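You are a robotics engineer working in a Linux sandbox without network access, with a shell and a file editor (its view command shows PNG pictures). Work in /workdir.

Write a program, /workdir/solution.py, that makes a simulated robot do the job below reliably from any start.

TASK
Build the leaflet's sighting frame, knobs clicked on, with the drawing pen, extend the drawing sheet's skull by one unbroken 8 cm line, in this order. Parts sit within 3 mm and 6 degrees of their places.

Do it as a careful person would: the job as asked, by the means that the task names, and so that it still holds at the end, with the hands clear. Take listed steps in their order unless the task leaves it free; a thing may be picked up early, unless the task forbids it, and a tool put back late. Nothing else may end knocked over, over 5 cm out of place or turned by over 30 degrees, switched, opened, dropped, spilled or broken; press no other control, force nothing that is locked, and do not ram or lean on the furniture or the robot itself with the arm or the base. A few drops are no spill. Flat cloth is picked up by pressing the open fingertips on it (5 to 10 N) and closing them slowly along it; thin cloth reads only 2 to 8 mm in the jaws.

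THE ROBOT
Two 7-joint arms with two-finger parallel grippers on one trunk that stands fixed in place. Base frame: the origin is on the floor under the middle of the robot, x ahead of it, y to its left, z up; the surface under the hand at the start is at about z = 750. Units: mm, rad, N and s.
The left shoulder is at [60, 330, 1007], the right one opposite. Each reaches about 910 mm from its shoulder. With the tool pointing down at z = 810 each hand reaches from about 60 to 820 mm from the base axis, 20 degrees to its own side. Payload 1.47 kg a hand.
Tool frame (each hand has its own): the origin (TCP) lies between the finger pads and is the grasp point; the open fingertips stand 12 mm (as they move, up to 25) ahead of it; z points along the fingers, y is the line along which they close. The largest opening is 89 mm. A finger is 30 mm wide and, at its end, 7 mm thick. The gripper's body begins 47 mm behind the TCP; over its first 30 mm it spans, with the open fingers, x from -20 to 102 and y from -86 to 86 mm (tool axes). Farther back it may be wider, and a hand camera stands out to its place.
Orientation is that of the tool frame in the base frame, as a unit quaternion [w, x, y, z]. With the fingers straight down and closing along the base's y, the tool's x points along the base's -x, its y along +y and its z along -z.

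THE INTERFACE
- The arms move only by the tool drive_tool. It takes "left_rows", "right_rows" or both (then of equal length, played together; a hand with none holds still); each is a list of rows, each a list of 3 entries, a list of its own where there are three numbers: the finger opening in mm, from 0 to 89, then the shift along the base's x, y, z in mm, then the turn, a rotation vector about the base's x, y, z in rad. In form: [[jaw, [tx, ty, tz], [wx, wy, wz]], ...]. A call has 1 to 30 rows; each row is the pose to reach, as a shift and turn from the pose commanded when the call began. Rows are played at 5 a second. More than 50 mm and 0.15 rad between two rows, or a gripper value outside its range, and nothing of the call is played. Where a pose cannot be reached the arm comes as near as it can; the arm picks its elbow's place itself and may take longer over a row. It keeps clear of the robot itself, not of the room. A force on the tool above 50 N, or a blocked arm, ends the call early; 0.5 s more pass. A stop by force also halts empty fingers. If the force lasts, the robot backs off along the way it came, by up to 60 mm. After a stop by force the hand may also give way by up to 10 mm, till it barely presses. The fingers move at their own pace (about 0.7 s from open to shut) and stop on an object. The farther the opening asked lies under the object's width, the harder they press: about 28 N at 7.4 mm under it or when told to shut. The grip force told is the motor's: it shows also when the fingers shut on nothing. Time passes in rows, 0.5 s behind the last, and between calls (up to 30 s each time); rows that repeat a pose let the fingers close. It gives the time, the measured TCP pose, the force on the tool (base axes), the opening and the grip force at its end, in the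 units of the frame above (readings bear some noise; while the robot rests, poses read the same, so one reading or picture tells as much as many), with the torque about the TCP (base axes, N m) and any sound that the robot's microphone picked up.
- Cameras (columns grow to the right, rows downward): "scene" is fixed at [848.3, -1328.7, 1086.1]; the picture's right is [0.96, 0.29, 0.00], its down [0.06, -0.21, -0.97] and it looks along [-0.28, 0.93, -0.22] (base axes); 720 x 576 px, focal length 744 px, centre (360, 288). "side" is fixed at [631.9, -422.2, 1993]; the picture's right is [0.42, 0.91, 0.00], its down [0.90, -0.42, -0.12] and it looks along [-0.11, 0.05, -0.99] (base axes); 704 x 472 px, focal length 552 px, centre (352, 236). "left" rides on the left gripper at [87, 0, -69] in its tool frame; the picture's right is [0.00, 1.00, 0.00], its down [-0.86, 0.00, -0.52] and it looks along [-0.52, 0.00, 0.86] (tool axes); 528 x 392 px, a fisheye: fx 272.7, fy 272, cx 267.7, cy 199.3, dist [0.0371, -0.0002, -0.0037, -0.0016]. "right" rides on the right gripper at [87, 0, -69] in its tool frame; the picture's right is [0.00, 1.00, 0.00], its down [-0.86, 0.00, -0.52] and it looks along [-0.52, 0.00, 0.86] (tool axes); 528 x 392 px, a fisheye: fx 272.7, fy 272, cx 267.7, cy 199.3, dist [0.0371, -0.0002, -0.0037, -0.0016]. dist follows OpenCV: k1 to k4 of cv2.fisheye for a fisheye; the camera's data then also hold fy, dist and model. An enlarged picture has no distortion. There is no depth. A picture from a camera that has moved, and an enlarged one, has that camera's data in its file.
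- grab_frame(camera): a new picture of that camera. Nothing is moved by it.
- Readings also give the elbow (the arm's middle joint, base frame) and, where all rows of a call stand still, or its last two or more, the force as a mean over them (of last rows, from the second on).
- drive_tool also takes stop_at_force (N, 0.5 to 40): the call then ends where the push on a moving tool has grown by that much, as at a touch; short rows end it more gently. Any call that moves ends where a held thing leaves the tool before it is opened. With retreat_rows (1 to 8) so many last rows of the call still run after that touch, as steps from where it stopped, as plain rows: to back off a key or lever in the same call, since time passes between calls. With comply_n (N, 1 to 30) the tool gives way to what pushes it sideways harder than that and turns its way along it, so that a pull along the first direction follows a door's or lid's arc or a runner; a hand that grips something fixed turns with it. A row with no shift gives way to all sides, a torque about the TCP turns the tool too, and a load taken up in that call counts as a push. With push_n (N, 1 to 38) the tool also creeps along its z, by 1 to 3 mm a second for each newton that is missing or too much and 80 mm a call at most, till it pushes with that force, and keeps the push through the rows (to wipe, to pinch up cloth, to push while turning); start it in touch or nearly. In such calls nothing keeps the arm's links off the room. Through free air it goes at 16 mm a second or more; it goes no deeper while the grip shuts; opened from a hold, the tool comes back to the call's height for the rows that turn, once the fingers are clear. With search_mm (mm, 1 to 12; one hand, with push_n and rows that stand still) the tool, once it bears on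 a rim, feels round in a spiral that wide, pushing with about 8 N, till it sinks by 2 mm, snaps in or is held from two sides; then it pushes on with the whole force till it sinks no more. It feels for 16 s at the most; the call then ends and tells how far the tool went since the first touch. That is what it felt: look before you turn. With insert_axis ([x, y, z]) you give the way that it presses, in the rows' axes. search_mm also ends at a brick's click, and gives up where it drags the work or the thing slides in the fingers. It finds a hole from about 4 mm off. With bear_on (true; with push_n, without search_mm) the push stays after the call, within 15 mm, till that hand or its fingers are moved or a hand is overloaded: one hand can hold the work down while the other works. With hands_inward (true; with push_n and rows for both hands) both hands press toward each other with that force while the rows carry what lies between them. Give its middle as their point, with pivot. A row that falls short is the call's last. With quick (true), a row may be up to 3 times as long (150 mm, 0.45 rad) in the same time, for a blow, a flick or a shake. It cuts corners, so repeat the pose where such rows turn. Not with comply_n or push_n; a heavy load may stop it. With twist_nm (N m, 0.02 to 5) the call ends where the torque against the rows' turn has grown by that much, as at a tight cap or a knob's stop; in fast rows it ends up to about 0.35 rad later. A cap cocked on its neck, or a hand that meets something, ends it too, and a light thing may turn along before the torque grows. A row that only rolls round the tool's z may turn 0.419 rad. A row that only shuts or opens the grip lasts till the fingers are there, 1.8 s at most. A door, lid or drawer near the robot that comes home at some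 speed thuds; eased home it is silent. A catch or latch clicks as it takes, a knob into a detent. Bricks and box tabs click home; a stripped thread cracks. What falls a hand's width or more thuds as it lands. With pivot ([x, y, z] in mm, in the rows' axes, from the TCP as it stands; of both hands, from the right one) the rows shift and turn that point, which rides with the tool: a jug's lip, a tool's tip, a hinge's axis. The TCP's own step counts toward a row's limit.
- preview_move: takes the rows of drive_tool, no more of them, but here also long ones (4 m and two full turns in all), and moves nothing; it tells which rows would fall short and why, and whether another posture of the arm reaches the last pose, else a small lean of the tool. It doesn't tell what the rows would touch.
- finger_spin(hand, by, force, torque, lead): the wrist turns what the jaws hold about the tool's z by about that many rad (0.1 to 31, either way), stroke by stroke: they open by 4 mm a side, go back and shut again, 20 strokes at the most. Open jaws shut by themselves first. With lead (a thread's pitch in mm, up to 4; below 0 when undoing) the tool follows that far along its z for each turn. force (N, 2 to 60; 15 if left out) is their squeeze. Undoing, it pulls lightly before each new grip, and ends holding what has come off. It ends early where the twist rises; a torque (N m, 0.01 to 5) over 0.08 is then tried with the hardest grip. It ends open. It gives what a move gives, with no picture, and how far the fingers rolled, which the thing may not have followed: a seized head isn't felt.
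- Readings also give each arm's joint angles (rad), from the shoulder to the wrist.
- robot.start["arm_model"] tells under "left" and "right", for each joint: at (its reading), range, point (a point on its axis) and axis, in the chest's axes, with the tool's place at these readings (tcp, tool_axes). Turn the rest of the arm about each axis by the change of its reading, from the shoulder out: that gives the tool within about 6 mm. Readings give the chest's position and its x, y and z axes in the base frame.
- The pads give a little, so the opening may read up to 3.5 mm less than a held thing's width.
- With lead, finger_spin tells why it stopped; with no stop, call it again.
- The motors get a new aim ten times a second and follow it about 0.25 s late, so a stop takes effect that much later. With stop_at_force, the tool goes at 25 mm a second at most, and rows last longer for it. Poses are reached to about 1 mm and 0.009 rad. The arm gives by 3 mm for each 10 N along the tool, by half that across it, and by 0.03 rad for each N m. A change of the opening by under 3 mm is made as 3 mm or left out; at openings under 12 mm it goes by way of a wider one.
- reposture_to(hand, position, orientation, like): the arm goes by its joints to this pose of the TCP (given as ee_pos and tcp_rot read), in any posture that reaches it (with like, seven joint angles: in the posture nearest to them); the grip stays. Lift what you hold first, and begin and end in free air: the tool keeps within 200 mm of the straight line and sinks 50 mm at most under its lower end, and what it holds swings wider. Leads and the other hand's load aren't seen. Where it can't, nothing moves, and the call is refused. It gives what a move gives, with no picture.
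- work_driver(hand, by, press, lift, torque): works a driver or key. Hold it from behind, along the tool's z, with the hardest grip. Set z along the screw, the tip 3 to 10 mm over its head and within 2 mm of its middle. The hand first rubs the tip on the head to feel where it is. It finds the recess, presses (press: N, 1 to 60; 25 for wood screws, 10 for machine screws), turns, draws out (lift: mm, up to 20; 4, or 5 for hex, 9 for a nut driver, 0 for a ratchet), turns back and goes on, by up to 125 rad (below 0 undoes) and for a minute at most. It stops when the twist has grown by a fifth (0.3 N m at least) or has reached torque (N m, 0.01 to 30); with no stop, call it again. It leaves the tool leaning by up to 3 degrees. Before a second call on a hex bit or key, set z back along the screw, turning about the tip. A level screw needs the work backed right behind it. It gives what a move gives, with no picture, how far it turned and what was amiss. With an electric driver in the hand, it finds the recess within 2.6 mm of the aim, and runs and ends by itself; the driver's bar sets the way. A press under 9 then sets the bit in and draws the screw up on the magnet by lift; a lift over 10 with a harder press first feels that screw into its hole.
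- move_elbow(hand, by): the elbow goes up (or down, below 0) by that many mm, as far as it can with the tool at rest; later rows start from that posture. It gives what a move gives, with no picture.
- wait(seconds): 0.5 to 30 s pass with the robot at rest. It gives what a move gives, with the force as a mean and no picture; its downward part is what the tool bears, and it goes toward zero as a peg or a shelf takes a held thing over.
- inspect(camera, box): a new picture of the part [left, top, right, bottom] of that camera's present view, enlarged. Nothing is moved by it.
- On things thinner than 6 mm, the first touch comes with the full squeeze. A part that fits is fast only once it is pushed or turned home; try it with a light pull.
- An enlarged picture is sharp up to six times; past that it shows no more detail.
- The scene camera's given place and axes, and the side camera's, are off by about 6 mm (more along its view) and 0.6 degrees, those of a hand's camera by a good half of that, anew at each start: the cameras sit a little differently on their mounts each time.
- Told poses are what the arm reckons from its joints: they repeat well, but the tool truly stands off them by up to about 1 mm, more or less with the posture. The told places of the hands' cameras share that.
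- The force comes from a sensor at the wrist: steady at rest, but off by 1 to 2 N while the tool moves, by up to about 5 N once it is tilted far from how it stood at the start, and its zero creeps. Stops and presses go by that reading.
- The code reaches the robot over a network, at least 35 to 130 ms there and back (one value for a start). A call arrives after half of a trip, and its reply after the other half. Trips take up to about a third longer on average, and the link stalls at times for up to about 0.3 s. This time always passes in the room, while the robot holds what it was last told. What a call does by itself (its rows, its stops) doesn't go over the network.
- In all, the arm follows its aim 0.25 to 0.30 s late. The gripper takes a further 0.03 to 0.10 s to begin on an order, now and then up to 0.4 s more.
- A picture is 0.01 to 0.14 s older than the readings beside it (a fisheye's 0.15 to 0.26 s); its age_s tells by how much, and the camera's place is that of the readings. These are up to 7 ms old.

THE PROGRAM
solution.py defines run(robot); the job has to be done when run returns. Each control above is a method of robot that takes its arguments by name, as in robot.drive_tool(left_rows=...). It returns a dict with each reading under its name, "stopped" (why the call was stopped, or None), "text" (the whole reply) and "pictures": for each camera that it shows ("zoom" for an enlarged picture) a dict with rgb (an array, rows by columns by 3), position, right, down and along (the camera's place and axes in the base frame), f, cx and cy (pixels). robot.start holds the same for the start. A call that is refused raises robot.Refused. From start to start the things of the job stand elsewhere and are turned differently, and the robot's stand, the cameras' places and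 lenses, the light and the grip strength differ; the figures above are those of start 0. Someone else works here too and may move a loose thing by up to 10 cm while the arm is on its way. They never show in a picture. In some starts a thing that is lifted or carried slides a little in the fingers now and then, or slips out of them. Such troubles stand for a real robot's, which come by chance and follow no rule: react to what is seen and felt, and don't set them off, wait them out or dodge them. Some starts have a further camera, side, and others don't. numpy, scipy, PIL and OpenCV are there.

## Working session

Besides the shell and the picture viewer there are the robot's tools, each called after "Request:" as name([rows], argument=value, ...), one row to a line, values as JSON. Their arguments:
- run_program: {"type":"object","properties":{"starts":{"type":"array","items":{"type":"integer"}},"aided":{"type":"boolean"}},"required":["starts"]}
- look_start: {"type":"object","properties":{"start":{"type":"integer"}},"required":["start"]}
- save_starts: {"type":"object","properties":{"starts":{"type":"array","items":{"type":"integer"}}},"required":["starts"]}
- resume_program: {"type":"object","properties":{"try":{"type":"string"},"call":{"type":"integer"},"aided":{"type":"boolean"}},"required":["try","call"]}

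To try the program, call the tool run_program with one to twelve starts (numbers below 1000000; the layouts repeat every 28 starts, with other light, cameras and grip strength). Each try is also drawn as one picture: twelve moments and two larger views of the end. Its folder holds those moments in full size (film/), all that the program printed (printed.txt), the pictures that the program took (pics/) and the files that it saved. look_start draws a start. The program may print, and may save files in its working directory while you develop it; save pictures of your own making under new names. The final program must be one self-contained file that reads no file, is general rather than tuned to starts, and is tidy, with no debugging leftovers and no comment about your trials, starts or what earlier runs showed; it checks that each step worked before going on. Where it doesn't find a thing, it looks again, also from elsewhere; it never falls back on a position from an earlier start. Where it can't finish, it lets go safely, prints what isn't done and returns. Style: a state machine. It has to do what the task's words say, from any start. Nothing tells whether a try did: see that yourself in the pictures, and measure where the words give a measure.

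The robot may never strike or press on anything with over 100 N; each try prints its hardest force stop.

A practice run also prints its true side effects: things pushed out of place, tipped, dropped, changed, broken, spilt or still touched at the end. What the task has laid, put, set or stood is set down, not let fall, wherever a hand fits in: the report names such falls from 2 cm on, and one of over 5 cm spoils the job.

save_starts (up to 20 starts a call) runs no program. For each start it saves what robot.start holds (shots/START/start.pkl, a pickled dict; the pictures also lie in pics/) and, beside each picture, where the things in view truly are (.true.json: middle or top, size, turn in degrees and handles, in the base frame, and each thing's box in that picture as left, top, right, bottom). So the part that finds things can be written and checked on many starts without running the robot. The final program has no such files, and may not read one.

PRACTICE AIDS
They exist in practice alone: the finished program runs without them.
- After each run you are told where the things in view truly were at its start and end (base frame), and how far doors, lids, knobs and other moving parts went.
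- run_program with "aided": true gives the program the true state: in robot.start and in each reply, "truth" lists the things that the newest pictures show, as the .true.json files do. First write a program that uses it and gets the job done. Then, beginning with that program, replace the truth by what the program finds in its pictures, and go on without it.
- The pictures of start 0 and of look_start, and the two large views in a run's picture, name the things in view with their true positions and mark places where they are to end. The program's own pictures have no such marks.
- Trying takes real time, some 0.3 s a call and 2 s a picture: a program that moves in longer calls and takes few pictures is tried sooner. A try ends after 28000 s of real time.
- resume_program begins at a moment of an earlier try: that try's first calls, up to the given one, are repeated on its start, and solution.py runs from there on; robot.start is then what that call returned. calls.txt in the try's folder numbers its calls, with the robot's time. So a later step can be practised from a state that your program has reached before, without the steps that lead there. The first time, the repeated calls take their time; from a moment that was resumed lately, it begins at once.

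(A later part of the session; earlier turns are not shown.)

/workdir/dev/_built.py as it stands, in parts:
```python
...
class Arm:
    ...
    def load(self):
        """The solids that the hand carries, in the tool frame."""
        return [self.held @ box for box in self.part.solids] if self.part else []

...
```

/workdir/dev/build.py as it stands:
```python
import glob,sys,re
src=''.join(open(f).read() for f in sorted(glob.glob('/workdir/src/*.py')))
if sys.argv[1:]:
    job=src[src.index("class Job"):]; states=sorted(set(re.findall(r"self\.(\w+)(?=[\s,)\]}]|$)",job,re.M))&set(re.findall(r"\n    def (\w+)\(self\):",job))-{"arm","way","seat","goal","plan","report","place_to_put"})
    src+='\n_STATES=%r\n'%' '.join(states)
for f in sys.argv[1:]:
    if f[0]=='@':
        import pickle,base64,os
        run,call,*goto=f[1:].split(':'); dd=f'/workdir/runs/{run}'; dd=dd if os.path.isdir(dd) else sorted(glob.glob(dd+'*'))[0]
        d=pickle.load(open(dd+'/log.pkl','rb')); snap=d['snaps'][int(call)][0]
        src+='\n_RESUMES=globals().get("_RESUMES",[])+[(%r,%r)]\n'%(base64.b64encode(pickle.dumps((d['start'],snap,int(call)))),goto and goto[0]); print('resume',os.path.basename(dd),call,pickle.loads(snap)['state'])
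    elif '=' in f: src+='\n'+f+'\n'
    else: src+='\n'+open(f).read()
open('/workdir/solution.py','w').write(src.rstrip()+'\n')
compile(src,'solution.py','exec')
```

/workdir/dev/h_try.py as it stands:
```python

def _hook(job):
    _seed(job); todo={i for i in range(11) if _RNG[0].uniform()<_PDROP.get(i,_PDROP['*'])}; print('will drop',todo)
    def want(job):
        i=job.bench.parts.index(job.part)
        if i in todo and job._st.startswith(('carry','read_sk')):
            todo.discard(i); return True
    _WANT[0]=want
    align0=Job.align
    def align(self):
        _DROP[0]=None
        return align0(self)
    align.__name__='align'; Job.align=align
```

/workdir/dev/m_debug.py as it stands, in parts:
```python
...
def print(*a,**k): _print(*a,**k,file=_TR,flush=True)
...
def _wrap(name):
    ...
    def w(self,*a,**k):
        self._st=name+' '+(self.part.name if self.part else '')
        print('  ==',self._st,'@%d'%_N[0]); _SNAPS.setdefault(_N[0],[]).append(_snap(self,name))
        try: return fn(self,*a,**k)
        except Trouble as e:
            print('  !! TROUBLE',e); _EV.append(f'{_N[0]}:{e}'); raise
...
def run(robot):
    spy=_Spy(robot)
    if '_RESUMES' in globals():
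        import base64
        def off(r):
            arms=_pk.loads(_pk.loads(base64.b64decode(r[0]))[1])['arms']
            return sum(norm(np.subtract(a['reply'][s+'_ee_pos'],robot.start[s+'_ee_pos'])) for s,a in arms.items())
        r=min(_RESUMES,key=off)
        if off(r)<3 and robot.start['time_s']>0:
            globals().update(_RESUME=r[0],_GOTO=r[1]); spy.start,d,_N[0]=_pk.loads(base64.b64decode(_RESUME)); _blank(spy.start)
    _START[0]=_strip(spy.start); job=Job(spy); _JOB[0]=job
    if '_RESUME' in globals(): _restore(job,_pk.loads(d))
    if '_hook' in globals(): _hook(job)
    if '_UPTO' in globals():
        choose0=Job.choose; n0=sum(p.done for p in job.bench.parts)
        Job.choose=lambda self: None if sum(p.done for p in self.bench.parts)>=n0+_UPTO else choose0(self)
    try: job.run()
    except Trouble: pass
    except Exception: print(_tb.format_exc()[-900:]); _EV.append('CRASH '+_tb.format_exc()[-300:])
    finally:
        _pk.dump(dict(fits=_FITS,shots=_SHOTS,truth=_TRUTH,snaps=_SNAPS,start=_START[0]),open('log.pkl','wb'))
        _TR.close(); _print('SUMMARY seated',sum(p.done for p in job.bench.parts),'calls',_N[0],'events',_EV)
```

Request:
run_program(starts=[60,61,62,63,64,65,66,67,68,69], aided=true)

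```text
start 60: the program ran to its end; ended at 575 s after 263 calls; force stops 0; side effects: none; picture: runs/042_start60/film.png
truly, at the start (base frame, mm): frame base middle [384.0, -175.0, 761.0], turned -104.0 degrees; grooved post middle [451.0, 130.0, 836.0], turned -94.0 degrees; grooved post middle [445.0, 55.0, 836.0], turned -94.0 degrees; bottom rail middle [327.0, 285.0, 778.0], turned -94.0 degrees; grid pane middle [459.0, 270.0, 806.0], turned -94.0 degrees; top rail middle [391.0, 270.0, 780.0], turned -94.0 degrees; sight rod middle [385.0, 120.0, 790.0], turned -94.0 degrees; sight sleeve middle [380.0, 55.0, 788.0], turned -94.0 degrees; peep sight middle [299.0, 176.0, 792.0], turned -94.0 degrees; post knob middle [309.0, 116.0, 778.0], turned -94.0 degrees; post knob middle [305.0, 56.0, 778.0], turned -94.0 degrees; drawing pen middle [697.0, 25.0, 756.0], turned -173.0 degrees; drawing sheet middle [700.0, -104.0, 750.0], its own corners [[552.0, 101.0, 750.0], [550.0, -310.0, 758.0], [848.0, -310.0, 754.0], [848.0, 110.0, 754.0]], 100% lying open; frame board middle [375.0, 191.0, 764.0], turned -94.0 degrees; pen cap middle [690.0, 84.0, 758.0], turned -173.0 degrees; brown wrapping paper middle [674.0, 353.0, 752.0], its own corners [[553.0, 465.0, 750.0], [608.0, 241.0, 752.0], [800.0, 229.0, 753.0], [740.0, 534.0, 756.0]], 100% lying open
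truly, at the end (base frame, mm): frame base middle [384.0, -175.0, 761.0], turned -104.0 degrees; grooved post middle [411.0, -263.0, 836.0], turned 76.0 degrees; grooved post middle [450.0, -107.0, 836.0], turned -104.0 degrees; bottom rail middle [431.0, -185.0, 782.0], turned -104.0 degrees; grid pane middle [431.0, -185.0, 844.0], turned -104.0 degrees; top rail middle [391.0, 270.0, 780.0], turned -94.0 degrees; sight rod middle [385.0, 120.0, 790.0], turned -94.0 degrees; sight sleeve middle [380.0, 55.0, 788.0], turned -94.0 degrees; peep sight middle [299.0, 176.0, 792.0], turned -94.0 degrees; post knob middle [310.0, 115.0, 778.0], turned -94.0 degrees; post knob middle [305.0, 56.0, 778.0], turned -94.0 degrees; drawing pen middle [697.0, 25.0, 756.0], turned -173.0 degrees; drawing sheet middle [700.0, -104.0, 750.0], its own corners [[552.0, 101.0, 750.0], [550.0, -310.0, 758.0], [848.0, -310.0, 754.0], [848.0, 110.0, 754.0]], 100% lying open; frame leaflet middle [371.0, -518.0, 883.0], turned -91.0 degrees; graphite pencil middle [666.0, -373.0, 754.0], turned -2.0 degrees; dip pen middle [665.0, -427.0, 754.0], turned 95.0 degrees
SUMMARY seated 4 calls 263 events ['drop', '110:the grid pane slipped out of the fingers']

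start 61: the program ran to its end; ended at 454 s after 226 calls; force stops 0; side effects: none; picture: runs/042_start61/film.png
truly, at the start (base frame, mm): frame base middle [313.0, -270.0, 761.0], turned -87.0 degrees; grooved post middle [442.0, 28.0, 836.0], turned -95.0 degrees; grooved post middle [436.0, -47.0, 836.0], turned -95.0 degrees; bottom rail middle [320.0, 184.0, 778.0], turned -95.0 degrees; grid pane middle [452.0, 167.0, 806.0], turned -95.0 degrees; top rail middle [384.0, 168.0, 780.0], turned -95.0 degrees; sight rod middle [376.0, 18.0, 790.0], turned -95.0 degrees; sight sleeve middle [434.0, -265.0, 770.0], turned 81.0 degrees; peep sight middle [291.0, 76.0, 792.0], turned -95.0 degrees; post knob middle [301.0, 15.0, 778.0], turned -95.0 degrees; post knob middle [289.0, -145.0, 760.0], turned -179.0 degrees; drawing pen middle [697.0, -25.0, 756.0], turned -173.0 degrees; drawing sheet middle [700.0, -154.0, 750.0], its own corners [[552.0, 51.0, 750.0], [550.0, -360.0, 758.0], [848.0, -360.0, 754.0], [848.0, 60.0, 754.0]], 100% lying open; frame board middle [367.0, 89.0, 764.0], turned -95.0 degrees; graphite pencil middle [666.0, -423.0, 754.0], turned -2.0 degrees; frame leaflet middle [352.0, -631.0, 883.0], turned -95.0 degrees
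truly, at the end (base frame, mm): frame base middle [313.0, -270.0, 761.0], turned -87.0 degrees; grooved post middle [365.0, -347.0, 836.0], turned -86.0 degrees; grooved post middle [356.0, -187.0, 836.0], turned 93.0 degrees; bottom rail middle [361.0, -267.0, 782.0], turned -87.0 degrees; grid pane middle [360.0, -267.0, 844.0], turned -87.0 degrees; top rail middle [384.0, 168.0, 780.0], turned -95.0 degrees; sight rod middle [376.0, 18.0, 790.0], turned -95.0 degrees; sight sleeve middle [434.0, -265.0, 770.0], turned 81.0 degrees; peep sight middle [291.0, 76.0, 792.0], turned -95.0 degrees; post knob middle [301.0, 15.0, 778.0], turned -95.0 degrees; post knob middle [289.0, -145.0, 760.0], turned -179.0 degrees; drawing pen middle [697.0, -25.0, 756.0], turned -173.0 degrees; drawing sheet middle [700.0, -154.0, 750.0], its own corners [[552.0, 51.0, 750.0], [550.0, -360.0, 758.0], [848.0, -360.0, 754.0], [848.0, 60.0, 754.0]], 100% lying open; frame leaflet middle [352.0, -631.0, 883.0], turned -95.0 degrees; graphite pencil middle [666.0, -423.0, 754.0], turned -2.0 degrees
SUMMARY seated 4 calls 226 events ['41:the post slipped out of the fingers', 'drop', '168:the grid pane slipped out of the fingers']

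start 62: the program ran to its end; ended at 593 s after 284 calls; force stops 0; side effects: none; picture: runs/042_start62/film.png
truly, at the start (base frame, mm): frame base middle [429.0, -284.0, 761.0], turned -23.0 degrees; grooved post middle [505.0, -6.0, 836.0], turned -97.0 degrees; grooved post middle [496.0, -80.0, 836.0], turned -97.0 degrees; bottom rail middle [389.0, 155.0, 778.0], turned -97.0 degrees; grid pane middle [521.0, 134.0, 806.0], turned -97.0 degrees; top rail middle [453.0, 137.0, 780.0], turned -97.0 degrees; sight rod middle [439.0, -12.0, 790.0], turned -97.0 degrees; sight sleeve middle [282.0, -185.0, 770.0], turned 1.0 degrees; peep sight middle [356.0, 49.0, 792.0], turned -97.0 degrees; post knob middle [363.0, -13.0, 778.0], turned -97.0 degrees; post knob middle [355.0, -72.0, 778.0], turned -97.0 degrees; drawing pen middle [747.0, -75.0, 756.0], turned -173.0 degrees; drawing sheet middle [750.0, -204.0, 750.0], its own corners [[602.0, 1.0, 750.0], [600.0, -410.0, 758.0], [898.0, -410.0, 754.0], [898.0, 10.0, 754.0]], 100% lying open; frame board middle [433.0, 59.0, 764.0], turned -97.0 degrees; pen cap middle [740.0, -16.0, 758.0], turned -173.0 degrees; brown wrapping paper middle [724.0, 253.0, 752.0], its own corners [[603.0, 365.0, 750.0], [658.0, 141.0, 752.0], [850.0, 129.0, 753.0], [790.0, 434.0, 756.0]], 100% lying open
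truly, at the end (base frame, mm): frame base middle [429.0, -284.0, 761.0], turned -23.0 degrees; grooved post middle [521.0, -271.0, 836.0], turned 157.0 degrees; grooved post middle [374.0, -209.0, 836.0], turned 157.0 degrees; bottom rail middle [447.0, -240.0, 782.0], turned -23.0 degrees; grid pane middle [447.0, -240.0, 844.0], turned -23.0 degrees; top rail middle [453.0, 137.0, 780.0], turned -97.0 degrees; sight rod middle [439.0, -12.0, 790.0], turned -97.0 degrees; sight sleeve middle [282.0, -185.0, 770.0], turned 1.0 degrees; peep sight middle [356.0, 49.0, 792.0], turned -97.0 degrees; post knob middle [363.0, -13.0, 778.0], turned -97.0 degrees; post knob middle [355.0, -72.0, 778.0], turned -97.0 degrees; drawing pen middle [747.0, -75.0, 756.0], turned -173.0 degrees; drawing sheet middle [750.0, -204.0, 750.0], its own corners [[602.0, 1.0, 750.0], [600.0, -410.0, 758.0], [898.0, -410.0, 754.0], [898.0, 10.0, 754.0]], 100% lying open; frame board middle [433.0, 59.0, 764.0], turned -97.0 degrees; frame leaflet middle [394.0, -627.0, 883.0], turned -89.0 degrees; graphite pencil middle [716.0, -473.0, 754.0], turned -2.0 degrees
SUMMARY seated 4 calls 284 events ['drop', '112:the grid pane slipped out of the fingers']

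start 63: the program ran to its end; ended at 626 s after 293 calls; force stops 0; side effects: none; picture: runs/042_start63/film.png
truly, at the start (base frame, mm): frame base middle [425.0, -335.0, 761.0], turned -80.0 degrees; grooved post middle [517.0, -51.0, 836.0], turned -97.0 degrees; grooved post middle [508.0, -125.0, 836.0], turned -97.0 degrees; bottom rail middle [400.0, 110.0, 778.0], turned -97.0 degrees; grid pane middle [532.0, 89.0, 806.0], turned -97.0 degrees; top rail middle [463.0, 92.0, 780.0], turned -97.0 degrees; sight rod middle [450.0, -58.0, 790.0], turned -97.0 degrees; sight sleeve middle [442.0, -122.0, 788.0], turned -97.0 degrees; peep sight middle [367.0, 3.0, 792.0], turned -97.0 degrees; post knob middle [375.0, -58.0, 778.0], turned -97.0 degrees; post knob middle [367.0, -118.0, 778.0], turned -97.0 degrees; drawing pen middle [742.0, -125.0, 756.0], turned 180.0 degrees; drawing sheet middle [750.0, -254.0, 750.0], its own corners [[602.0, -49.0, 750.0], [600.0, -460.0, 758.0], [898.0, -460.0, 754.0], [898.0, -40.0, 754.0]], 100% lying open; frame board middle [444.0, 14.0, 764.0], turned -97.0 degrees; frame leaflet middle [402.0, -683.0, 883.0], turned -93.0 degrees; graphite pencil middle [716.0, -523.0, 754.0], turned -2.0 degrees
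truly, at the end (base frame, mm): frame base middle [425.0, -335.0, 761.0], turned -80.0 degrees; grooved post middle [487.0, -406.0, 836.0], turned -80.0 degrees; grooved post middle [459.0, -248.0, 836.0], turned 101.0 degrees; bottom rail middle [472.0, -326.0, 782.0], turned -80.0 degrees; grid pane middle [473.0, -328.0, 844.0], turned -80.0 degrees; top rail middle [457.0, 114.0, 780.0], turned -101.0 degrees; sight rod middle [450.0, -58.0, 790.0], turned -97.0 degrees; sight sleeve middle [442.0, -122.0, 788.0], turned -97.0 degrees; peep sight middle [367.0, 3.0, 792.0], turned -97.0 degrees; post knob middle [375.0, -58.0, 778.0], turned -97.0 degrees; post knob middle [367.0, -118.0, 778.0], turned -97.0 degrees; drawing pen middle [742.0, -125.0, 756.0], turned 180.0 degrees; drawing sheet middle [750.0, -254.0, 750.0], its own corners [[602.0, -49.0, 750.0], [600.0, -460.0, 758.0], [898.0, -460.0, 754.0], [898.0, -40.0, 754.0]], 100% lying open; frame leaflet middle [402.0, -683.0, 883.0], turned -93.0 degrees; graphite pencil middle [716.0, -523.0, 754.0], turned -2.0 degrees; dip pen middle [715.0, -577.0, 754.0], turned 95.0 degrees
SUMMARY seated 4 calls 293 events ['80:the fingers met something beside the bottom rail', 'drop', '150:the grid pane slipped out of the fingers']

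start 64: the program ran to its end; ended at 509 s after 258 calls; force stops 0; side effects: none; picture: runs/042_start64/film.png
truly, at the start (base frame, mm): frame base middle [434.0, -244.0, 761.0], turned -73.0 degrees; grooved post middle [517.0, 49.0, 836.0], turned -86.0 degrees; grooved post middle [523.0, -26.0, 836.0], turned -86.0 degrees; bottom rail middle [372.0, 184.0, 778.0], turned -86.0 degrees; grid pane middle [505.0, 189.0, 806.0], turned -86.0 degrees; top rail middle [437.0, 179.0, 780.0], turned -86.0 degrees; sight rod middle [453.0, 29.0, 790.0], turned -86.0 degrees; sight sleeve middle [304.0, -213.0, 770.0], turned -143.0 degrees; peep sight middle [360.0, 73.0, 792.0], turned -86.0 degrees; post knob middle [379.0, 14.0, 778.0], turned -86.0 degrees; post knob middle [323.0, -159.0, 760.0], turned -103.0 degrees; drawing pen middle [747.0, -24.0, 756.0], turned -173.0 degrees; drawing sheet middle [750.0, -154.0, 750.0], its own corners [[602.0, 51.0, 750.0], [600.0, -359.0, 758.0], [898.0, -360.0, 754.0], [898.0, 60.0, 754.0]], 100% lying open; frame board middle [433.0, 98.0, 764.0], turned -86.0 degrees
truly, at the end (base frame, mm): frame base middle [434.0, -244.0, 761.0], turned -73.0 degrees; grooved post middle [504.0, -306.0, 836.0], turned -72.0 degrees; grooved post middle [456.0, -153.0, 836.0], turned 107.0 degrees; bottom rail middle [480.0, -229.0, 782.0], turned -73.0 degrees; grid pane middle [481.0, -230.0, 844.0], turned -73.0 degrees; top rail middle [437.0, 179.0, 780.0], turned -86.0 degrees; sight rod middle [453.0, 29.0, 790.0], turned -86.0 degrees; sight sleeve middle [304.0, -213.0, 770.0], turned -143.0 degrees; peep sight middle [360.0, 73.0, 792.0], turned -86.0 degrees; post knob middle [379.0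, 14.0, 778.0], turned -86.0 degrees; post knob middle [323.0, -159.0, 760.0], turned -103.0 degrees; drawing pen middle [747.0, -24.0, 756.0], turned -173.0 degrees; drawing sheet middle [750.0, -154.0, 750.0], its own corners [[602.0, 51.0, 750.0], [600.0, -359.0, 758.0], [898.0, -360.0, 754.0], [898.0, 60.0, 754.0]], 100% lying open; graphite pencil middle [716.0, -423.0, 754.0], turned -2.0 degrees; dip pen middle [715.0, -477.0, 754.0], turned 95.0 degrees; frame board middle [433.0, 98.0, 764.0], turned -86.0 degrees
SUMMARY seated 4 calls 258 events ['drop', '110:the grid pane slipped out of the fingers']

start 65: the program ran to its end; ended at 336 s after 170 calls; force stops 0; side effects: none; picture: runs/042_start65/film.png
truly, at the start (base frame, mm): frame base middle [356.0, -121.0, 761.0], turned -82.0 degrees; grooved post middle [453.0, 169.0, 836.0], turned -92.0 degrees; grooved post middle [450.0, 94.0, 836.0], turned -92.0 degrees; bottom rail middle [324.0, 320.0, 778.0], turned -92.0 degrees; grid pane middle [457.0, 309.0, 806.0], turned -92.0 degrees; top rail middle [389.0, 307.0, 780.0], turned -92.0 degrees; sight rod middle [387.0, 157.0, 790.0], turned -92.0 degrees; sight sleeve middle [385.0, 92.0, 788.0], turned -92.0 degrees; peep sight middle [300.0, 211.0, 792.0], turned -92.0 degrees; post knob middle [312.0, 150.0, 778.0], turned -92.0 degrees; post knob middle [310.0, 90.0, 778.0], turned -92.0 degrees; drawing pen middle [697.0, 75.0, 756.0], turned -173.0 degrees; drawing sheet middle [700.0, -54.0, 750.0], its own corners [[552.0, 151.0, 750.0], [550.0, -260.0, 758.0], [848.0, -260.0, 754.0], [848.0, 160.0, 754.0]], 100% lying open; frame board middle [375.0, 228.0, 764.0], turned -92.0 degrees; brown wrapping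 paper middle [674.0, 403.0, 752.0], its own corners [[553.0, 515.0, 750.0], [608.0, 291.0, 752.0], [800.0, 279.0, 753.0], [740.0, 584.0, 756.0]], 100% lying open; buff packing paper middle [709.0, 408.0, 752.0], its own corners [[589.0, 574.0, 756.0], [594.0, 261.0, 760.0], [824.0, 254.0, 761.0], [829.0, 574.0, 756.0]], 100% lying open
truly, at the end (base frame, mm): frame base middle [356.0, -121.0, 761.0], turned -82.0 degrees; grooved post middle [415.0, -193.0, 836.0], turned 98.0 degrees; grooved post middle [391.0, -35.0, 836.0], turned -82.0 degrees; bottom rail middle [403.0, -114.0, 782.0], turned 98.0 degrees; grid pane middle [404.0, -114.0, 844.0], turned -82.0 degrees; top rail middle [389.0, 307.0, 780.0], turned -92.0 degrees; sight rod middle [387.0, 157.0, 790.0], turned -92.0 degrees; sight sleeve middle [385.0, 92.0, 788.0], turned -92.0 degrees; peep sight middle [300.0, 211.0, 792.0], turned -92.0 degrees; post knob middle [312.0, 150.0, 778.0], turned -92.0 degrees; post knob middle [310.0, 90.0, 778.0], turned -92.0 degrees; drawing pen middle [697.0, 75.0, 756.0], turned -173.0 degrees; drawing sheet middle [700.0, -54.0, 750.0], its own corners [[552.0, 151.0, 750.0], [550.0, -260.0, 758.0], [848.0, -260.0, 754.0], [848.0, 160.0, 754.0]], 100% lying open; frame leaflet middle [336.0, -484.0, 883.0], turned -89.0 degrees; frame board middle [375.0, 228.0, 764.0], turned -92.0 degrees; graphite pencil middle [666.0, -323.0, 754.0], turned -2.0 degrees
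SUMMARY seated 4 calls 170 events ['drop', '112:the grid pane slipped out of the fingers']

start 66: the program ran to its end; ended at 538 s after 274 calls; force stops 0; side effects: none; picture: runs/042_start66/film.png
truly, at the start (base frame, mm): frame base middle [393.0, -190.0, 761.0], turned -88.0 degrees; grooved post middle [481.0, 90.0, 836.0], turned -92.0 degrees; grooved post middle [478.0, 15.0, 836.0], turned -92.0 degrees; bottom rail middle [351.0, 240.0, 778.0], turned -92.0 degrees; grid pane middle [484.0, 230.0, 806.0], turned -92.0 degrees; top rail middle [416.0, 227.0, 780.0], turned -92.0 degrees; sight rod middle [416.0, 77.0, 790.0], turned -92.0 degrees; sight sleeve middle [255.0, -119.0, 770.0], turned -156.0 degrees; peep sight middle [327.0, 130.0, 792.0], turned -92.0 degrees; post knob middle [340.0, 70.0, 778.0], turned -92.0 degrees; post knob middle [338.0, 10.0, 778.0], turned -92.0 degrees; drawing pen middle [697.0, 25.0, 756.0], turned -173.0 degrees; drawing sheet middle [700.0, -104.0, 750.0], its own corners [[552.0, 101.0, 750.0], [550.0, -310.0, 758.0], [848.0, -310.0, 754.0], [848.0, 110.0, 754.0]], 100% lying open; frame board middle [403.0, 148.0, 764.0], turned -92.0 degrees; graphite pencil middle [666.0, -373.0, 754.0], turned -2.0 degrees; dip pen middle [665.0, -427.0, 754.0], turned 95.0 degrees
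truly, at the end (base frame, mm): frame base middle [393.0, -190.0, 761.0], turned -88.0 degrees; grooved post middle [443.0, -268.0, 836.0], turned -88.0 degrees; grooved post middle [438.0, -108.0, 836.0], turned 92.0 degrees; bottom rail middle [441.0, -189.0, 782.0], turned -88.0 degrees; grid pane middle [441.0, -188.0, 844.0], turned -88.0 degrees; top rail middle [416.0, 227.0, 780.0], turned -92.0 degrees; sight rod middle [416.0, 77.0, 790.0], turned -92.0 degrees; sight sleeve middle [255.0, -119.0, 770.0], turned -156.0 degrees; peep sight middle [327.0, 130.0, 792.0], turned -92.0 degrees; post knob middle [340.0, 70.0, 778.0], turned -92.0 degrees; post knob middle [338.0, 10.0, 778.0], turned -92.0 degrees; drawing pen middle [697.0, 25.0, 756.0], turned -173.0 degrees; drawing sheet middle [700.0, -104.0, 750.0], its own corners [[552.0, 101.0, 750.0], [550.0, -310.0, 758.0], [848.0, -310.0, 754.0], [848.0, 110.0, 754.0]], 100% lying open; frame leaflet middle [378.0, -535.0, 883.0], turned -93.0 degrees; graphite pencil middle [666.0, -373.0, 754.0], turned -2.0 degrees; dip pen middle [665.0, -427.0, 754.0], turned 95.0 degrees
SUMMARY seated 4 calls 274 events ['drop', '113:the grid pane slipped out of the fingers']

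start 67: the program ran to its end; ended at 320 s after 177 calls; force stops 0; side effects: none; picture: runs/042_start67/film.png
truly, at the start (base frame, mm): frame base middle [391.0, -263.0, 761.0], turned 2.0 degrees; grooved post middle [448.0, 35.0, 836.0], turned -91.0 degrees; grooved post middle [446.0, -40.0, 836.0], turned -91.0 degrees; bottom rail middle [317.0, 183.0, 778.0], turned -91.0 degrees; grid pane middle [449.0, 175.0, 806.0], turned -91.0 degrees; top rail middle [381.0, 172.0, 780.0], turned -91.0 degrees; sight rod middle [383.0, 22.0, 790.0], turned -91.0 degrees; sight sleeve middle [241.0, -173.0, 770.0], turned 56.0 degrees; peep sight middle [294.0, 74.0, 792.0], turned -91.0 degrees; post knob middle [307.0, 13.0, 778.0], turned -91.0 degrees; post knob middle [306.0, -47.0, 778.0], turned -91.0 degrees; drawing pen middle [697.0, -25.0, 756.0], turned -173.0 degrees; drawing sheet middle [700.0, -154.0, 750.0], its own corners [[552.0, 51.0, 750.0], [550.0, -360.0, 758.0], [848.0, -360.0, 754.0], [848.0, 60.0, 754.0]], 100% lying open; frame board middle [369.0, 92.0, 764.0], turned -91.0 degrees; pen cap middle [690.0, 34.0, 758.0], turned -173.0 degrees; brown wrapping paper middle [674.0, 303.0, 752.0], its own corners [[553.0, 415.0, 750.0], [608.0, 191.0, 752.0], [800.0, 179.0, 753.0], [740.0, 484.0, 756.0]], 100% lying open
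truly, at the end (base frame, mm): frame base middle [391.0, -263.0, 761.0], turned 2.0 degrees; grooved post middle [470.0, -212.0, 836.0], turned -179.0 degrees; grooved post middle [310.0, -217.0, 836.0], turned -178.0 degrees; bottom rail middle [390.0, -214.0, 782.0], turned -178.0 degrees; grid pane middle [390.0, -214.0, 844.0], turned -178.0 degrees; top rail middle [381.0, 172.0, 780.0], turned -91.0 degrees; sight rod middle [382.0, 21.0, 790.0], turned -91.0 degrees; sight sleeve middle [241.0, -173.0, 770.0], turned 56.0 degrees; peep sight middle [293.0, 74.0, 792.0], turned -91.0 degrees; post knob middle [307.0, 13.0, 778.0], turned -91.0 degrees; post knob middle [306.0, -47.0, 778.0], turned -91.0 degrees; drawing pen middle [697.0, -25.0, 756.0], turned -173.0 degrees; drawing sheet middle [700.0, -154.0, 750.0], its own corners [[552.0, 51.0, 750.0], [550.0, -360.0, 758.0], [848.0, -360.0, 754.0], [848.0, 60.0, 754.0]], 100% lying open; frame board middle [369.0, 92.0, 764.0], turned -91.0 degrees
SUMMARY seated 4 calls 177 events ['drop', '119:the grid pane slipped out of the fingers']

start 68: the program did not end by itself; ended at 258 s after 130 calls; force stops 0; side effects: sf post0 is still touched; picture: runs/042_start68/film.png
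truly, at the start (base frame, mm): frame base middle [441.0, -235.0, 761.0], turned -11.0 degrees; grooved post middle [500.0, 86.0, 836.0], turned -84.0 degrees; grooved post middle [508.0, 12.0, 836.0], turned -84.0 degrees; bottom rail middle [350.0, 216.0, 778.0], turned -84.0 degrees; grid pane middle [483.0, 225.0, 806.0], turned -84.0 degrees; top rail middle [416.0, 213.0, 780.0], turned -84.0 degrees; sight rod middle [437.0, 64.0, 790.0], turned -84.0 degrees; sight sleeve middle [444.0, 0.0, 788.0], turned -84.0 degrees; peep sight middle [342.0, 104.0, 792.0], turned -84.0 degrees; post knob middle [364.0, 46.0, 778.0], turned -84.0 degrees; post knob middle [370.0, -13.0, 778.0], turned -84.0 degrees; drawing pen middle [747.0, -25.0, 756.0], turned -173.0 degrees; drawing sheet middle [750.0, -154.0, 750.0], its own corners [[602.0, 51.0, 750.0], [600.0, -360.0, 758.0], [898.0, -360.0, 754.0], [898.0, 60.0, 754.0]], 100% lying open; frame board middle [415.0, 132.0, 764.0], turned -84.0 degrees; brown wrapping paper middle [724.0, 303.0, 752.0], its own corners [[603.0, 415.0, 750.0], [658.0, 191.0, 752.0], [850.0, 179.0, 753.0], [790.0, 484.0, 756.0]], 100% lying open
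truly, at the end (base frame, mm): frame base middle [441.0, -235.0, 761.0], turned -11.0 degrees; grooved post middle [401.0, 130.0, 982.0], turned -45.0 degrees; grooved post middle [371.0, -173.0, 836.0], turned 169.0 degrees; bottom rail middle [350.0, 216.0, 778.0], turned -84.0 degrees; grid pane middle [483.0, 225.0, 806.0], turned -84.0 degrees; top rail middle [416.0, 213.0, 780.0], turned -84.0 degrees; sight rod middle [437.0, 64.0, 790.0], turned -84.0 degrees; sight sleeve middle [444.0, 0.0, 788.0], turned -84.0 degrees; peep sight middle [342.0, 104.0, 792.0], turned -84.0 degrees; post knob middle [364.0, 46.0, 778.0], turned -84.0 degrees; post knob middle [370.0, -13.0, 778.0], turned -84.0 degrees; drawing pen middle [747.0, -25.0, 756.0], turned -173.0 degrees; drawing sheet middle [750.0, -154.0, 750.0], its own corners [[602.0, 51.0, 750.0], [600.0, -360.0, 758.0], [899.0, -360.0, 754.0], [898.0, 60.0, 754.0]], 100% lying open; frame board middle [415.0, 132.0, 764.0], turned -84.0 degrees; pen cap middle [740.0, 34.0, 758.0], turned -173.0 degrees; brown wrapping paper middle [724.0, 303.0, 752.0], its own corners [[603.0, 415.0, 750.0], [658.0, 191.0, 752.0], [850.0, 179.0, 753.0], [790.0, 484.0, 756.0]], 100% lying open

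start 69: the program ran to its end; ended at 679 s after 334 calls; force stops 0; side effects: none; picture: runs/042_start69/film.png
truly, at the start (base frame, mm): frame base middle [421.0, -176.0, 761.0], turned -91.0 degrees; grooved post middle [456.0, 126.0, 836.0], turned -90.0 degrees; grooved post middle [456.0, 51.0, 836.0], turned -90.0 degrees; bottom rail middle [322.0, 271.0, 778.0], turned -90.0 degrees; grid pane middle [455.0, 266.0, 806.0], turned -90.0 degrees; top rail middle [387.0, 261.0, 780.0], turned -90.0 degrees; sight rod middle [391.0, 111.0, 790.0], turned -90.0 degrees; sight sleeve middle [391.0, 46.0, 788.0], turned -90.0 degrees; peep sight middle [301.0, 161.0, 792.0], turned -90.0 degrees; post knob middle [316.0, 101.0, 778.0], turned -90.0 degrees; post knob middle [316.0, 41.0, 778.0], turned -90.0 degrees; drawing pen middle [690.0, 51.0, 756.0], turned -180.0 degrees; drawing sheet middle [700.0, -104.0, 750.0], its own corners [[552.0, 101.0, 750.0], [550.0, -310.0, 758.0], [848.0, -310.0, 754.0], [848.0, 110.0, 754.0]], 100% lying open; frame board middle [376.0, 181.0, 764.0], turned -90.0 degrees; graphite pencil middle [666.0, -373.0, 754.0], turned -2.0 degrees
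truly, at the end (base frame, mm): frame base middle [421.0, -176.0, 761.0], turned -91.0 degrees; grooved post middle [467.0, -260.0, 836.0], turned -91.0 degrees; grooved post middle [471.0, -97.0, 836.0], turned -91.0 degrees; bottom rail middle [470.0, -178.0, 782.0], turned 88.0 degrees; grid pane middle [470.0, -179.0, 844.0], turned -92.0 degrees; top rail middle [376.0, 257.0, 780.0], turned -81.0 degrees; sight rod middle [391.0, 111.0, 790.0], turned -90.0 degrees; sight sleeve middle [391.0, 46.0, 788.0], turned -90.0 degrees; peep sight middle [302.0, 161.0, 792.0], turned -90.0 degrees; post knob middle [316.0, 101.0, 778.0], turned -90.0 degrees; post knob middle [316.0, 41.0, 778.0], turned -90.0 degrees; drawing pen middle [690.0, 51.0, 756.0], turned -180.0 degrees; drawing sheet middle [700.0, -104.0, 750.0], its own corners [[552.0, 101.0, 750.0], [550.0, -310.0, 758.0], [848.0, -310.0, 754.0], [848.0, 110.0, 754.0]], 100% lying open; frame leaflet middle [355.0, -590.0, 883.0], turned -85.0 degrees; graphite pencil middle [666.0, -373.0, 754.0], turned -2.0 degrees; dip pen middle [665.0, -427.0, 754.0], turned 95.0 degrees
SUMMARY seated 4 calls 334 events ['drop', '116:the grid pane slipped out of the fingers', '175:the fingers missed the grid pane']
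```

```bash
cd /workdir; ls -la runs/042_start68; cat runs/042_start68/printed.txt | tail -5; tail -3 runs/042_start68/calls.txt; grep -v 'fit#' runs/042_start68/trace.txt | tail -22 | cut -c1-200
```

```text
total 1592
drwxr-xr-x   4 agent agent    4096 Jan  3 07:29 .
drwxr-xr-x 116 agent agent    4096 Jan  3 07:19 ..
-rw-r--r--   1 agent agent    2793 Jan  1  1970 calls.txt
drwxr-xr-x   2 agent agent    4096 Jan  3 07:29 film
-rw-r--r--   1 agent agent 1461183 Jan  1  1970 film.png
drwxr-xr-x   2 agent agent    4096 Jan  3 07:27 pics
-rw-r--r--   1 agent agent       0 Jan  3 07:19 printed.txt
-rw-r--r--   1 agent agent  130568 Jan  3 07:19 solution.py
-rw-r--r--   1 agent agent   13262 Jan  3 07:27 trace.txt
128 256.4 s reposture_to
129 256.8 s inspect
130 258.2 s drive_tool
    109 t225 drive r n1 j26 [0.0 0.0 1.0]  -> [630.6 -68.7 777.0] F[0.0 0.4 0.0] w25.6 g0  
    110 t226 drive r n2 j0 [0.0 0.0 0.0]  -> [630.6 -68.7 777.0] F[0.1 0.4 -0.1] w18.0 g28  
  == lift post @110
    111 t228 drive r n3 j0 [0.0 0.0 30.0]  -> [629.9 -68.9 807.0] F[-0.2 0.5 -0.3] w18.0 g28  
  == use post @111
  == present post @111
    112 t231 drive r n8 j0 [-0.0 -0.0 240.0]  -> [630.2 -69.0 1047.1] F[-0.4 0.2 0.6] w18.0 g29  
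    113 t233 drive r n8 j0 [-106.5 79.7 -55.1]  -> [524.4 11.0 992.2] F[-0.1 0.3 0.1] w18.0 g28  
    114 t235 drive r n8 j0 [-85.5 69.0 12.9]  -> [437.7 79.7 1005.6] F[0.5 0.3 0.2] w18.0 g29  
    116 t238 drive r n7 j0 [-26.0 37.2 42.2]  -> [412.9 116.8 1047.5] F[0.4 0.6 -0.1] w18.0 g28  
    118 t240 drive r n2 j0 [0.0 0.0 -41.9]  -> [413.3 117.3 1004.8] F[0.2 0.7 0.0] w18.0 g28  
    119 t242 drive r n4 j0 [0.0 0.0 -35.0] {'stop_at_force': 5} -> [412.4 116.7 970.1] F[0.4 1.1 0.0] w18.0 g27  
    121 t243 drive r n1 j0 [1.4 -1.3 -0.1]  -> [414.5 115.4 970.0] F[0.1 0.6 -0.3] w18.0 g28  
  == choose post @121
      way seat left cost 2.2 lean 0.25 from [400 129 900] tilt 0 to [528 -203 754] 0s
  == approach post @121
    122 t246 drive l n8 j89 [130.6 -57.1 -11.2]  -> [280.4 642.7 1139.0] F[-0.6 -0.4 -0.5] w88.7 g0  
    123 t248 drive l n8 j89 [100.4 -101.6 -11.2]  -> [381.7 541.0 1127.2] F[-0.7 -0.4 -0.4] w88.7 g0  
    124 t250 drive l n8 j89 [56.5 -135.0 -11.6]  -> [437.4 406.2 1115.6] F[-1.0 0.0 -0.8] w88.7 g0  
    126 t253 drive l n8 j89 [2.0 -142.5 -11.4]  -> [439.1 263.3 1104.8] F[-1.3 -0.5 -0.4] w88.7 g0  
    127 t255 drive l n8 j89 [-46.6 -126.7 -10.9]  -> [393.1 137.2 1093.6] F[-0.6 0.1 -0.3] w88.7 g0  
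  == grasp post @129
```

```bash
cd /workdir && sed -i "s/'calls',_N\[0\],'events',_EV)/'calls',_N[0],'MB',__import__('resource').getrusage(0).ru_maxrss\/\/1024,'events',_EV)/" dev/m_debug.py && sed -i "s/print('  ==',self._st,'@%d'%_N\[0\]);/print('  ==',self._st,'@%d'%_N[0]); open('mem.txt','a').write(f\"{_N[0]} {name} {__import__('resource').getrusage(0).ru_maxrss\/\/1024} {time.process_time():.0f}\\\\n\");/" dev/m_debug.py && grep -n "mem.txt" dev/m_debug.py | cut -c1-250 && python dev/build.py dev/m_debug.py dev/h_drop.py dev/h_try.py "_PDROP={'*':0,3:1}" "_UPTO=4" "MAX_SETBACKS=5"; for s in 60 61 62 63 64 65 66 67 69; do echo "-- $s"; dev/pb 042_start$s 108 400 'r12|way |!!' 120 | grep -v slipped | sed 's/guess#[0-9]* //; s/ s=.*tone=[0-9.]*//; s/ lean.*//' | tr '\n' ';' | cut -c1-520; echo; done
```

```text
92:        print('  ==',self._st,'@%d'%_N[0]); open('mem.txt','a').write(f"{_N[0]} {name} {__import__('resource').getrusage(0).ru_maxrss//1024} {time.process_time():.0f}\n"); _SNAPS.setdefault(_N[0],[]).append(_snap(self,name))
-- 60
 r12 ev=0.63 at=[471.7 82.4 769.7] tilt=90 true [472.0, 81.0, 770.0] tilt 90; way drag right cost 28.2; r12 ev=0.65 at=[505.5 78.7 764.7] tilt=97 true [505.0, 78.0, 766.0] tilt 97; way tip up right cost 7.4; way on use seat right cost 0.1;

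-- 61
 way seat right cost 3.7; way seat right cost 0.3; r12 ev=0.55 at=[453.8 161.3 813.8] tilt=6 true [454.0, 160.0, 813.0] tilt 6; way seat right cost 0.4;

-- 62
 r12 ev=0.60 at=[565.2 100.6 767.1] tilt=73 true [565.0, 100.0, 766.0] tilt 107; way drag right cost 26.0; r12 ev=0.63 at=[573.8 101.7 765.3] tilt=105 true [574.0, 101.0, 765.0] tilt 104; way tip up left cost 10.7; way on use present left cost 0.0; way seat right cost 0.4;

-- 63
 way seat right cost 5.2; way seat right cost 0.2; r12 ev=0.74 at=[479.1 65.0 783.0] tilt=78 true [478.0, 66.0, 783.0] tilt 78; way tip up left cost 11.5; way on use present left cost 0.0; way seat right cost 0.3;

-- 64
 r12 ev=0.62 at=[567.0 165.3 763.1] tilt=76 true [567.0, 165.0, 764.0] tilt 104; way tip up left cost 10.1; way on use present left cost 0.0; way seat right cost 0.3;

-- 65
 r12 ev=0.52 at=[462.0 308.9 805.6] tilt=5 true [463.0, 309.0, 806.0] tilt 5; way seat left cost 0.2;

-- 66
 r12 ev=0.72 at=[541.9 223.4 764.9] tilt=76 true [541.0, 223.0, 765.0] tilt 104; way tip up left cost 10.6; way on use present left cost 0.0; way seat right cost 0.3;

-- 67
 r12 ev=0.52 at=[447.1 174.5 805.5] tilt=5 true [448.0, 174.0, 806.0] tilt 5; way seat right cost 0.2;

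-- 69
 r12 ev=0.75 at=[433.3 255.9 779.5] tilt=80 true [433.0, 257.0, 779.0] tilt 80; way tip up right cost 9.3; !! TROUBLE the fingers missed the grid pane; r12 ev=0.71 at=[439.9 260.4 774.3] tilt=85 true [439.0, 261.0, 774.0] tilt 85; way tip up right cost 9.2; way on use present right cost 0.0; way seat left cost 0.4;
```

```bash
cd /workdir && export OMP_NUM_THREADS=1 OPENBLAS_NUM_THREADS=1; cat > dev/tr.py <<'EOF'
# tr.py run name : the true places of a thing over a run
import pickle,sys,glob
d=pickle.load(open(glob.glob(f'/workdir/runs/{sys.argv[1]}*/log.pkl')[0],'rb'))
print('; '.join(f"{n}:{[int(x) for x in t['centre']]} {t.get('tilt')}" for n,t in sorted(d['truth'].values(),key=lambda v:v[0]) if sys.argv[2] in t['name'] and n>=int((sys.argv[3:] or [0])[0])))
EOF
python dev/tr.py 042_start69 'grooved' 100; python dev/tr.py 042_start69 'bottom' 100; python dev/tr.py 042_start69 'pane' 310; dev/pq 042_start69 322 340 150 | grep -v '=='; python dev/build.py dev/m_debug.py "_UPTO=3" @042_start69:334:check
```

```text
329:[467, -257, 836] 0; 330:[472, -97, 836] 0; 334:[471, -97, 836] 0; 334:[467, -260, 836] 2
334:[470, -178, 782] 0
313:[400, -2, 1045] 180; 314:[400, -1, 1045] 180; 321:[401, -2, 1044] 180; 322:[400, -1, 1053] 180; 323:[470, -178, 1054] 180; 324:[470, -178, 1030] 180; 328:[470, -178, 994] 180; 329:[470, -179, 972] 180; 334:[470, -179, 844] 180
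 fit#153 ? s=0.62/0.4 d=[0.2 0.1 -2.0] r=[-0 7 1] at=[470.3 -179.1 942.1]
 fit#154 base s=0.62/0.3 d=[0.2 -0.6 0.1] r=[-0 -0 -1] at=[421.2 -177.4 750.1]
 330 t673 drive l n27 j0 [0.0 0.0 -131.0] {sf: 5} -> [470.0 -164.5 892.1] F[-0.6 1.0 3.9] w3.7 g26 
 fit#155 ? s=0.52/1.0 d=[2.7 -1.2 -0.6] r=[-1 15 -1] at=[471.1 -180.0 791.4]
Not done: seating the top rail, seating the knob, seating the knob, seating the sight rod, seating the sight sleeve, seating the peep sight, drawing tTraceback (most recent call last):
  File "/workdir/dev/build.py", line 10, in <module>
    d=pickle.load(open(dd+'/log.pkl','rb')); snap=d['snaps'][int(call)][0]
                                                  ~~~~~~~~~~^^^^^^^^^^^
KeyError: 334
```

```bash
cd /workdir && grep '==' runs/042_start69/trace.txt | tail -2; python dev/build.py dev/m_debug.py "_UPTO=4" @042_start69:332
```

```text
  == release grid pane @330
  == check grid pane @332
resume 042_start69 332 check
```

Request:
resume_program(try="042_start69", call=332, aided=true)

```text
start 69: the program ran to its end; ended at 1116 s after 222 calls; force stops 0; side effects: none; picture: runs/043_start69/film.png
truly, at the start (base frame, mm): frame base middle [421.0, -176.0, 761.0], turned -91.0 degrees; grooved post middle [456.0, 126.0, 836.0], turned -90.0 degrees; grooved post middle [456.0, 51.0, 836.0], turned -90.0 degrees; bottom rail middle [322.0, 271.0, 778.0], turned -90.0 degrees; grid pane middle [455.0, 266.0, 806.0], turned -90.0 degrees; top rail middle [387.0, 261.0, 780.0], turned -90.0 degrees; sight rod middle [391.0, 111.0, 790.0], turned -90.0 degrees; sight sleeve middle [391.0, 46.0, 788.0], turned -90.0 degrees; peep sight middle [301.0, 161.0, 792.0], turned -90.0 degrees; post knob middle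 [316.0, 101.0, 778.0], turned -90.0 degrees; post knob middle [316.0, 41.0, 778.0], turned -90.0 degrees; drawing pen middle [690.0, 51.0, 756.0], turned -180.0 degrees; drawing sheet middle [700.0, -104.0, 750.0], its own corners [[552.0, 101.0, 750.0], [550.0, -310.0, 758.0], [848.0, -310.0, 754.0], [848.0, 110.0, 754.0]], 100% lying open; frame board middle [376.0, 181.0, 764.0], turned -90.0 degrees; graphite pencil middle [666.0, -373.0, 754.0], turned -2.0 degrees
truly, at the end (base frame, mm): frame base middle [422.0, -176.0, 761.0], turned -92.0 degrees; grooved post middle [467.0, -258.0, 836.0], turned -92.0 degrees; grooved post middle [472.0, -97.0, 836.0], turned -92.0 degrees; bottom rail middle [470.0, -178.0, 782.0], turned 88.0 degrees; grid pane middle [470.0, -178.0, 844.0], turned -92.0 degrees; top rail middle [470.0, -178.0, 902.0], turned 88.0 degrees; sight rod middle [391.0, 111.0, 790.0], turned -90.0 degrees; sight sleeve middle [391.0, 46.0, 788.0], turned -90.0 degrees; peep sight middle [302.0, 161.0, 792.0], turned -90.0 degrees; post knob middle [472.0, -97.0, 917.0], turned 44.0 degrees; post knob middle [467.0, -258.0, 917.0], turned -2.0 degrees; drawing pen middle [690.0, 51.0, 756.0], turned -180.0 degrees; drawing sheet middle [700.0, -104.0, 750.0], its own corners [[552.0, 101.0, 750.0], [550.0, -310.0, 758.0], [848.0, -310.0, 754.0], [848.0, 110.0, 754.0]], 100% lying open; graphite pencil middle [666.0, -373.0, 754.0], turned -2.0 degrees; dip pen middle [665.0, -427.0, 754.0], turned 95.0 degrees; frame leaflet middle [355.0, -590.0, 883.0], turned -85.0 degrees
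SUMMARY seated 7 calls 554 MB 561 events ['338:the top rail is not where it was', '423:the top rail stops 10 mm short of its seat']
```

```bash
cd /workdir && dev/pq 043_start69 412 475 175 | grep -v '==\|fit#.*\(board\|leaf\|post\|rod\|knob\|sight\|pane\|bottom\)' | cut -c1-175 | head -22; python dev/tr.py 043_start69 'grooved' 100; python dev/tr.py 043_start69 'top rail' 415; awk '{print $3}' runs/043_start69/mem.txt | uniq -c | tr '\n' ' '
```

```text
 fit#41 top rail s=0.71/0.6 d=[-0.1 0.3 1.3] r=[-0 3 1] at=[469.5 -178.8 938.7]
 fit#42 base s=0.76/0.2 d=[-0.8 1.2 -0.4] r=[0 1 1] at=[422.5 -176.6 749.6]
 417 t870 drive r n6 j0 [0.0 0.0 -27.0] {sf: 5} -> [470.3 -177.8 941.1] F[0.7 0.2 -0.1] w20.1 g28 STOP 4 (right) FORCE 
 418 t887 drive r n2 j0 [0.0 0.0 0.0] {'push_n': 8, 'search_mm': 3, 'insert_axis': [0, 0, -1]} -> [474.1 -176.9 931.9] F[0.4 1.9 7.6] w20.1 g28 {'the right tool went since the
 420 t889 drive r n3 j0 [0.0 0.0 -14.3] {sf: 5} -> [470.3 -177.0 931.7] F[0.6 0.5 0.8] w20.1 g28 STOP 3 (right) FORCE 
 421 t906 drive r n2 j0 [0.0 0.0 0.0] {'push_n': 8, 'search_mm': 3, 'insert_axis': [0, 0, -1]} -> [471.5 -173.8 931.4] F[0.1 0.1 7.8] w20.1 g28 {'the right tool went since the
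 423 t908 drive r n3 j0 [0.0 0.0 -13.8] {sf: 5} -> [469.8 -177.1 931.6] F[0.5 0.2 0.5] w20.1 g28 STOP 3 (right) FORCE 
 !! TROUBLE the top rail stops 10 mm short of its seat
 examined#43 s=0.78 v=1.5 tone=0.88 moved=[0.1 -0.3 2.6] swing=-6.9 at=[398.8 -67.3 1101.6] tilt=6.4 2s true [398.0, -67.0, 1101.0] tilt 6
 fit#44 top rail s=0.84/0.7 d=[-0.1 -0.1 1.3] r=[0 -4 -0] at=[399.5 -67.5 1095.3]
 fit#65 base s=0.41/0.4 d=[-0.4 -0.3 -0.6] r=[17 6 11] at=[421.3 -170.0 749.4]
 fit#70 base s=0.55/0.5 d=[-0.4 -1.0 -3.5] r=[3 -8 3] at=[421.5 -176.2 746.5]
 way on use seat right cost 0.5 lean 0.12 to [470 -178 896] 1s
 fit#81 top rail s=0.84/0.5 d=[0.8 0.3 -0.1] r=[-0 11 2] at=[470.1 -179.0 939.8]
 fit#82 base s=0.77/0.2 d=[0.7 -0.4 -0.4] r=[0 -1 -0] at=[422.1 -177.3 749.6]
 467 t990 drive r n6 j0 [0.0 0.0 -27.0] {sf: 5} -> [470.4 -175.6 920.5] F[0.7 0.1 0.5] w20.1 g28 STOP 6 (right) FORCE 
 fit#83 top rail s=0.88/1.0 d=[0.0 -0.3 0.0] r=[-6 -0 0] at=[470.1 -179.0 896.0]
 way seat right cost 5.5 lean 0.00 from [316 101 768] tilt 0 to [472 -99 906] 2s
416:[467, -260, 836] 2; 416:[471, -97, 836] 0; 418:[470, -260, 836] 3; 419:[466, -260, 836] 2; 420:[467, -259, 836] 1; 421:[469, -256, 836] 1; 421:[472, -95, 836] 2; 423:[467, -257, 836] 0; 509:[473, -97, 836] 1; 547:[468, -257, 836] 0; 551:[472, -98, 836] 0; 551:[468, -258, 836] 0; 554:[472, -97, 836] 0; 554:[467, -258, 836] 0
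415:[469, -178, 945] 0; 416:[470, -177, 926] 0; 417:[470, -177, 922] 4; 418:[474, -176, 913] 7; 419:[470, -177, 913] 7; 420:[471, -176, 913] 7; 421:[472, -173, 913] 7; 423:[470, -176, 913] 7; 424:[469, -177, 981] 7; 425:[469, -178, 1040] 7; 426:[435, -113, 1074] 7; 435:[398, -67, 1101] 6; 453:[392, -221, 1072] 14; 454:[408, -215, 1064] 15; 455:[425, -208, 1057] 18; 456:[442, -199, 1051] 15; 457:[458, -189, 1048] 8; 458:[459, -189, 1048] 8; 459:[470, -178, 1045] 1; 460:[470, -178, 1046] 1; 461:[470, -178, 981] 1; 462:[470, -178, 945] 1; 465:[470, -178, 946] 1; 466:[470, -178, 926] 0; 467:[471, -178, 902] 0; 509:[471, -177, 902] 0; 549:[470, -177, 902] 0; 554:[470, -178, 902] 0
      1 83       2 115       2 120      15 538      30 561 
```

```bash
cd /workdir; sed -n '/^class Fit/,$p' src/c_fit.py | head -140
```

```text
class Fit:
    pose: np.ndarray
    support: float = 0.0
    weakest: float = 0.0
    in_view: float = 0.0
    tone: float = 1.0               # how well the colour matches

    @property
    def evidence(self):
        """The support, discounted where it is one-sided, much of the shape is hidden or its colour is wrong."""
        return min(self.support, 1.6 * self.weakest) * min(1.0, self.in_view / 0.7) * min(1.0, 0.3 + self.tone)


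def fit_shape(views, guess, prior, frame=None, others=()):
    """Fit a shape's pose to pictures of it.

    `views` lists (shot, shape).  `prior` is how far the guess may be off along and about the axes
    of `frame` (the guess's own by default).  `others` lists (pose, shape) of things in the way.
    """
    frame = guess if frame is None else frame
    prior = np.maximum(np.asarray(prior, float), 1e-5)
    total, found = np.zeros(6), Fit(guess)
    for share in (1.0, 0.25, 0.05):
        profiles = EdgeProfiles(views, found.pose, frame, prior * share, others)
        if profiles.count < 8:
            return Fit(guess)
        move, support = profiles.solve(prior * share, prior, total)
        total += move
        found = Fit(frame @ pose(move[:3], move[3:]) @ inverse(frame) @ found.pose, support.mean(),
                    profiles.weakest(support), profiles.in_view)
    return found
```

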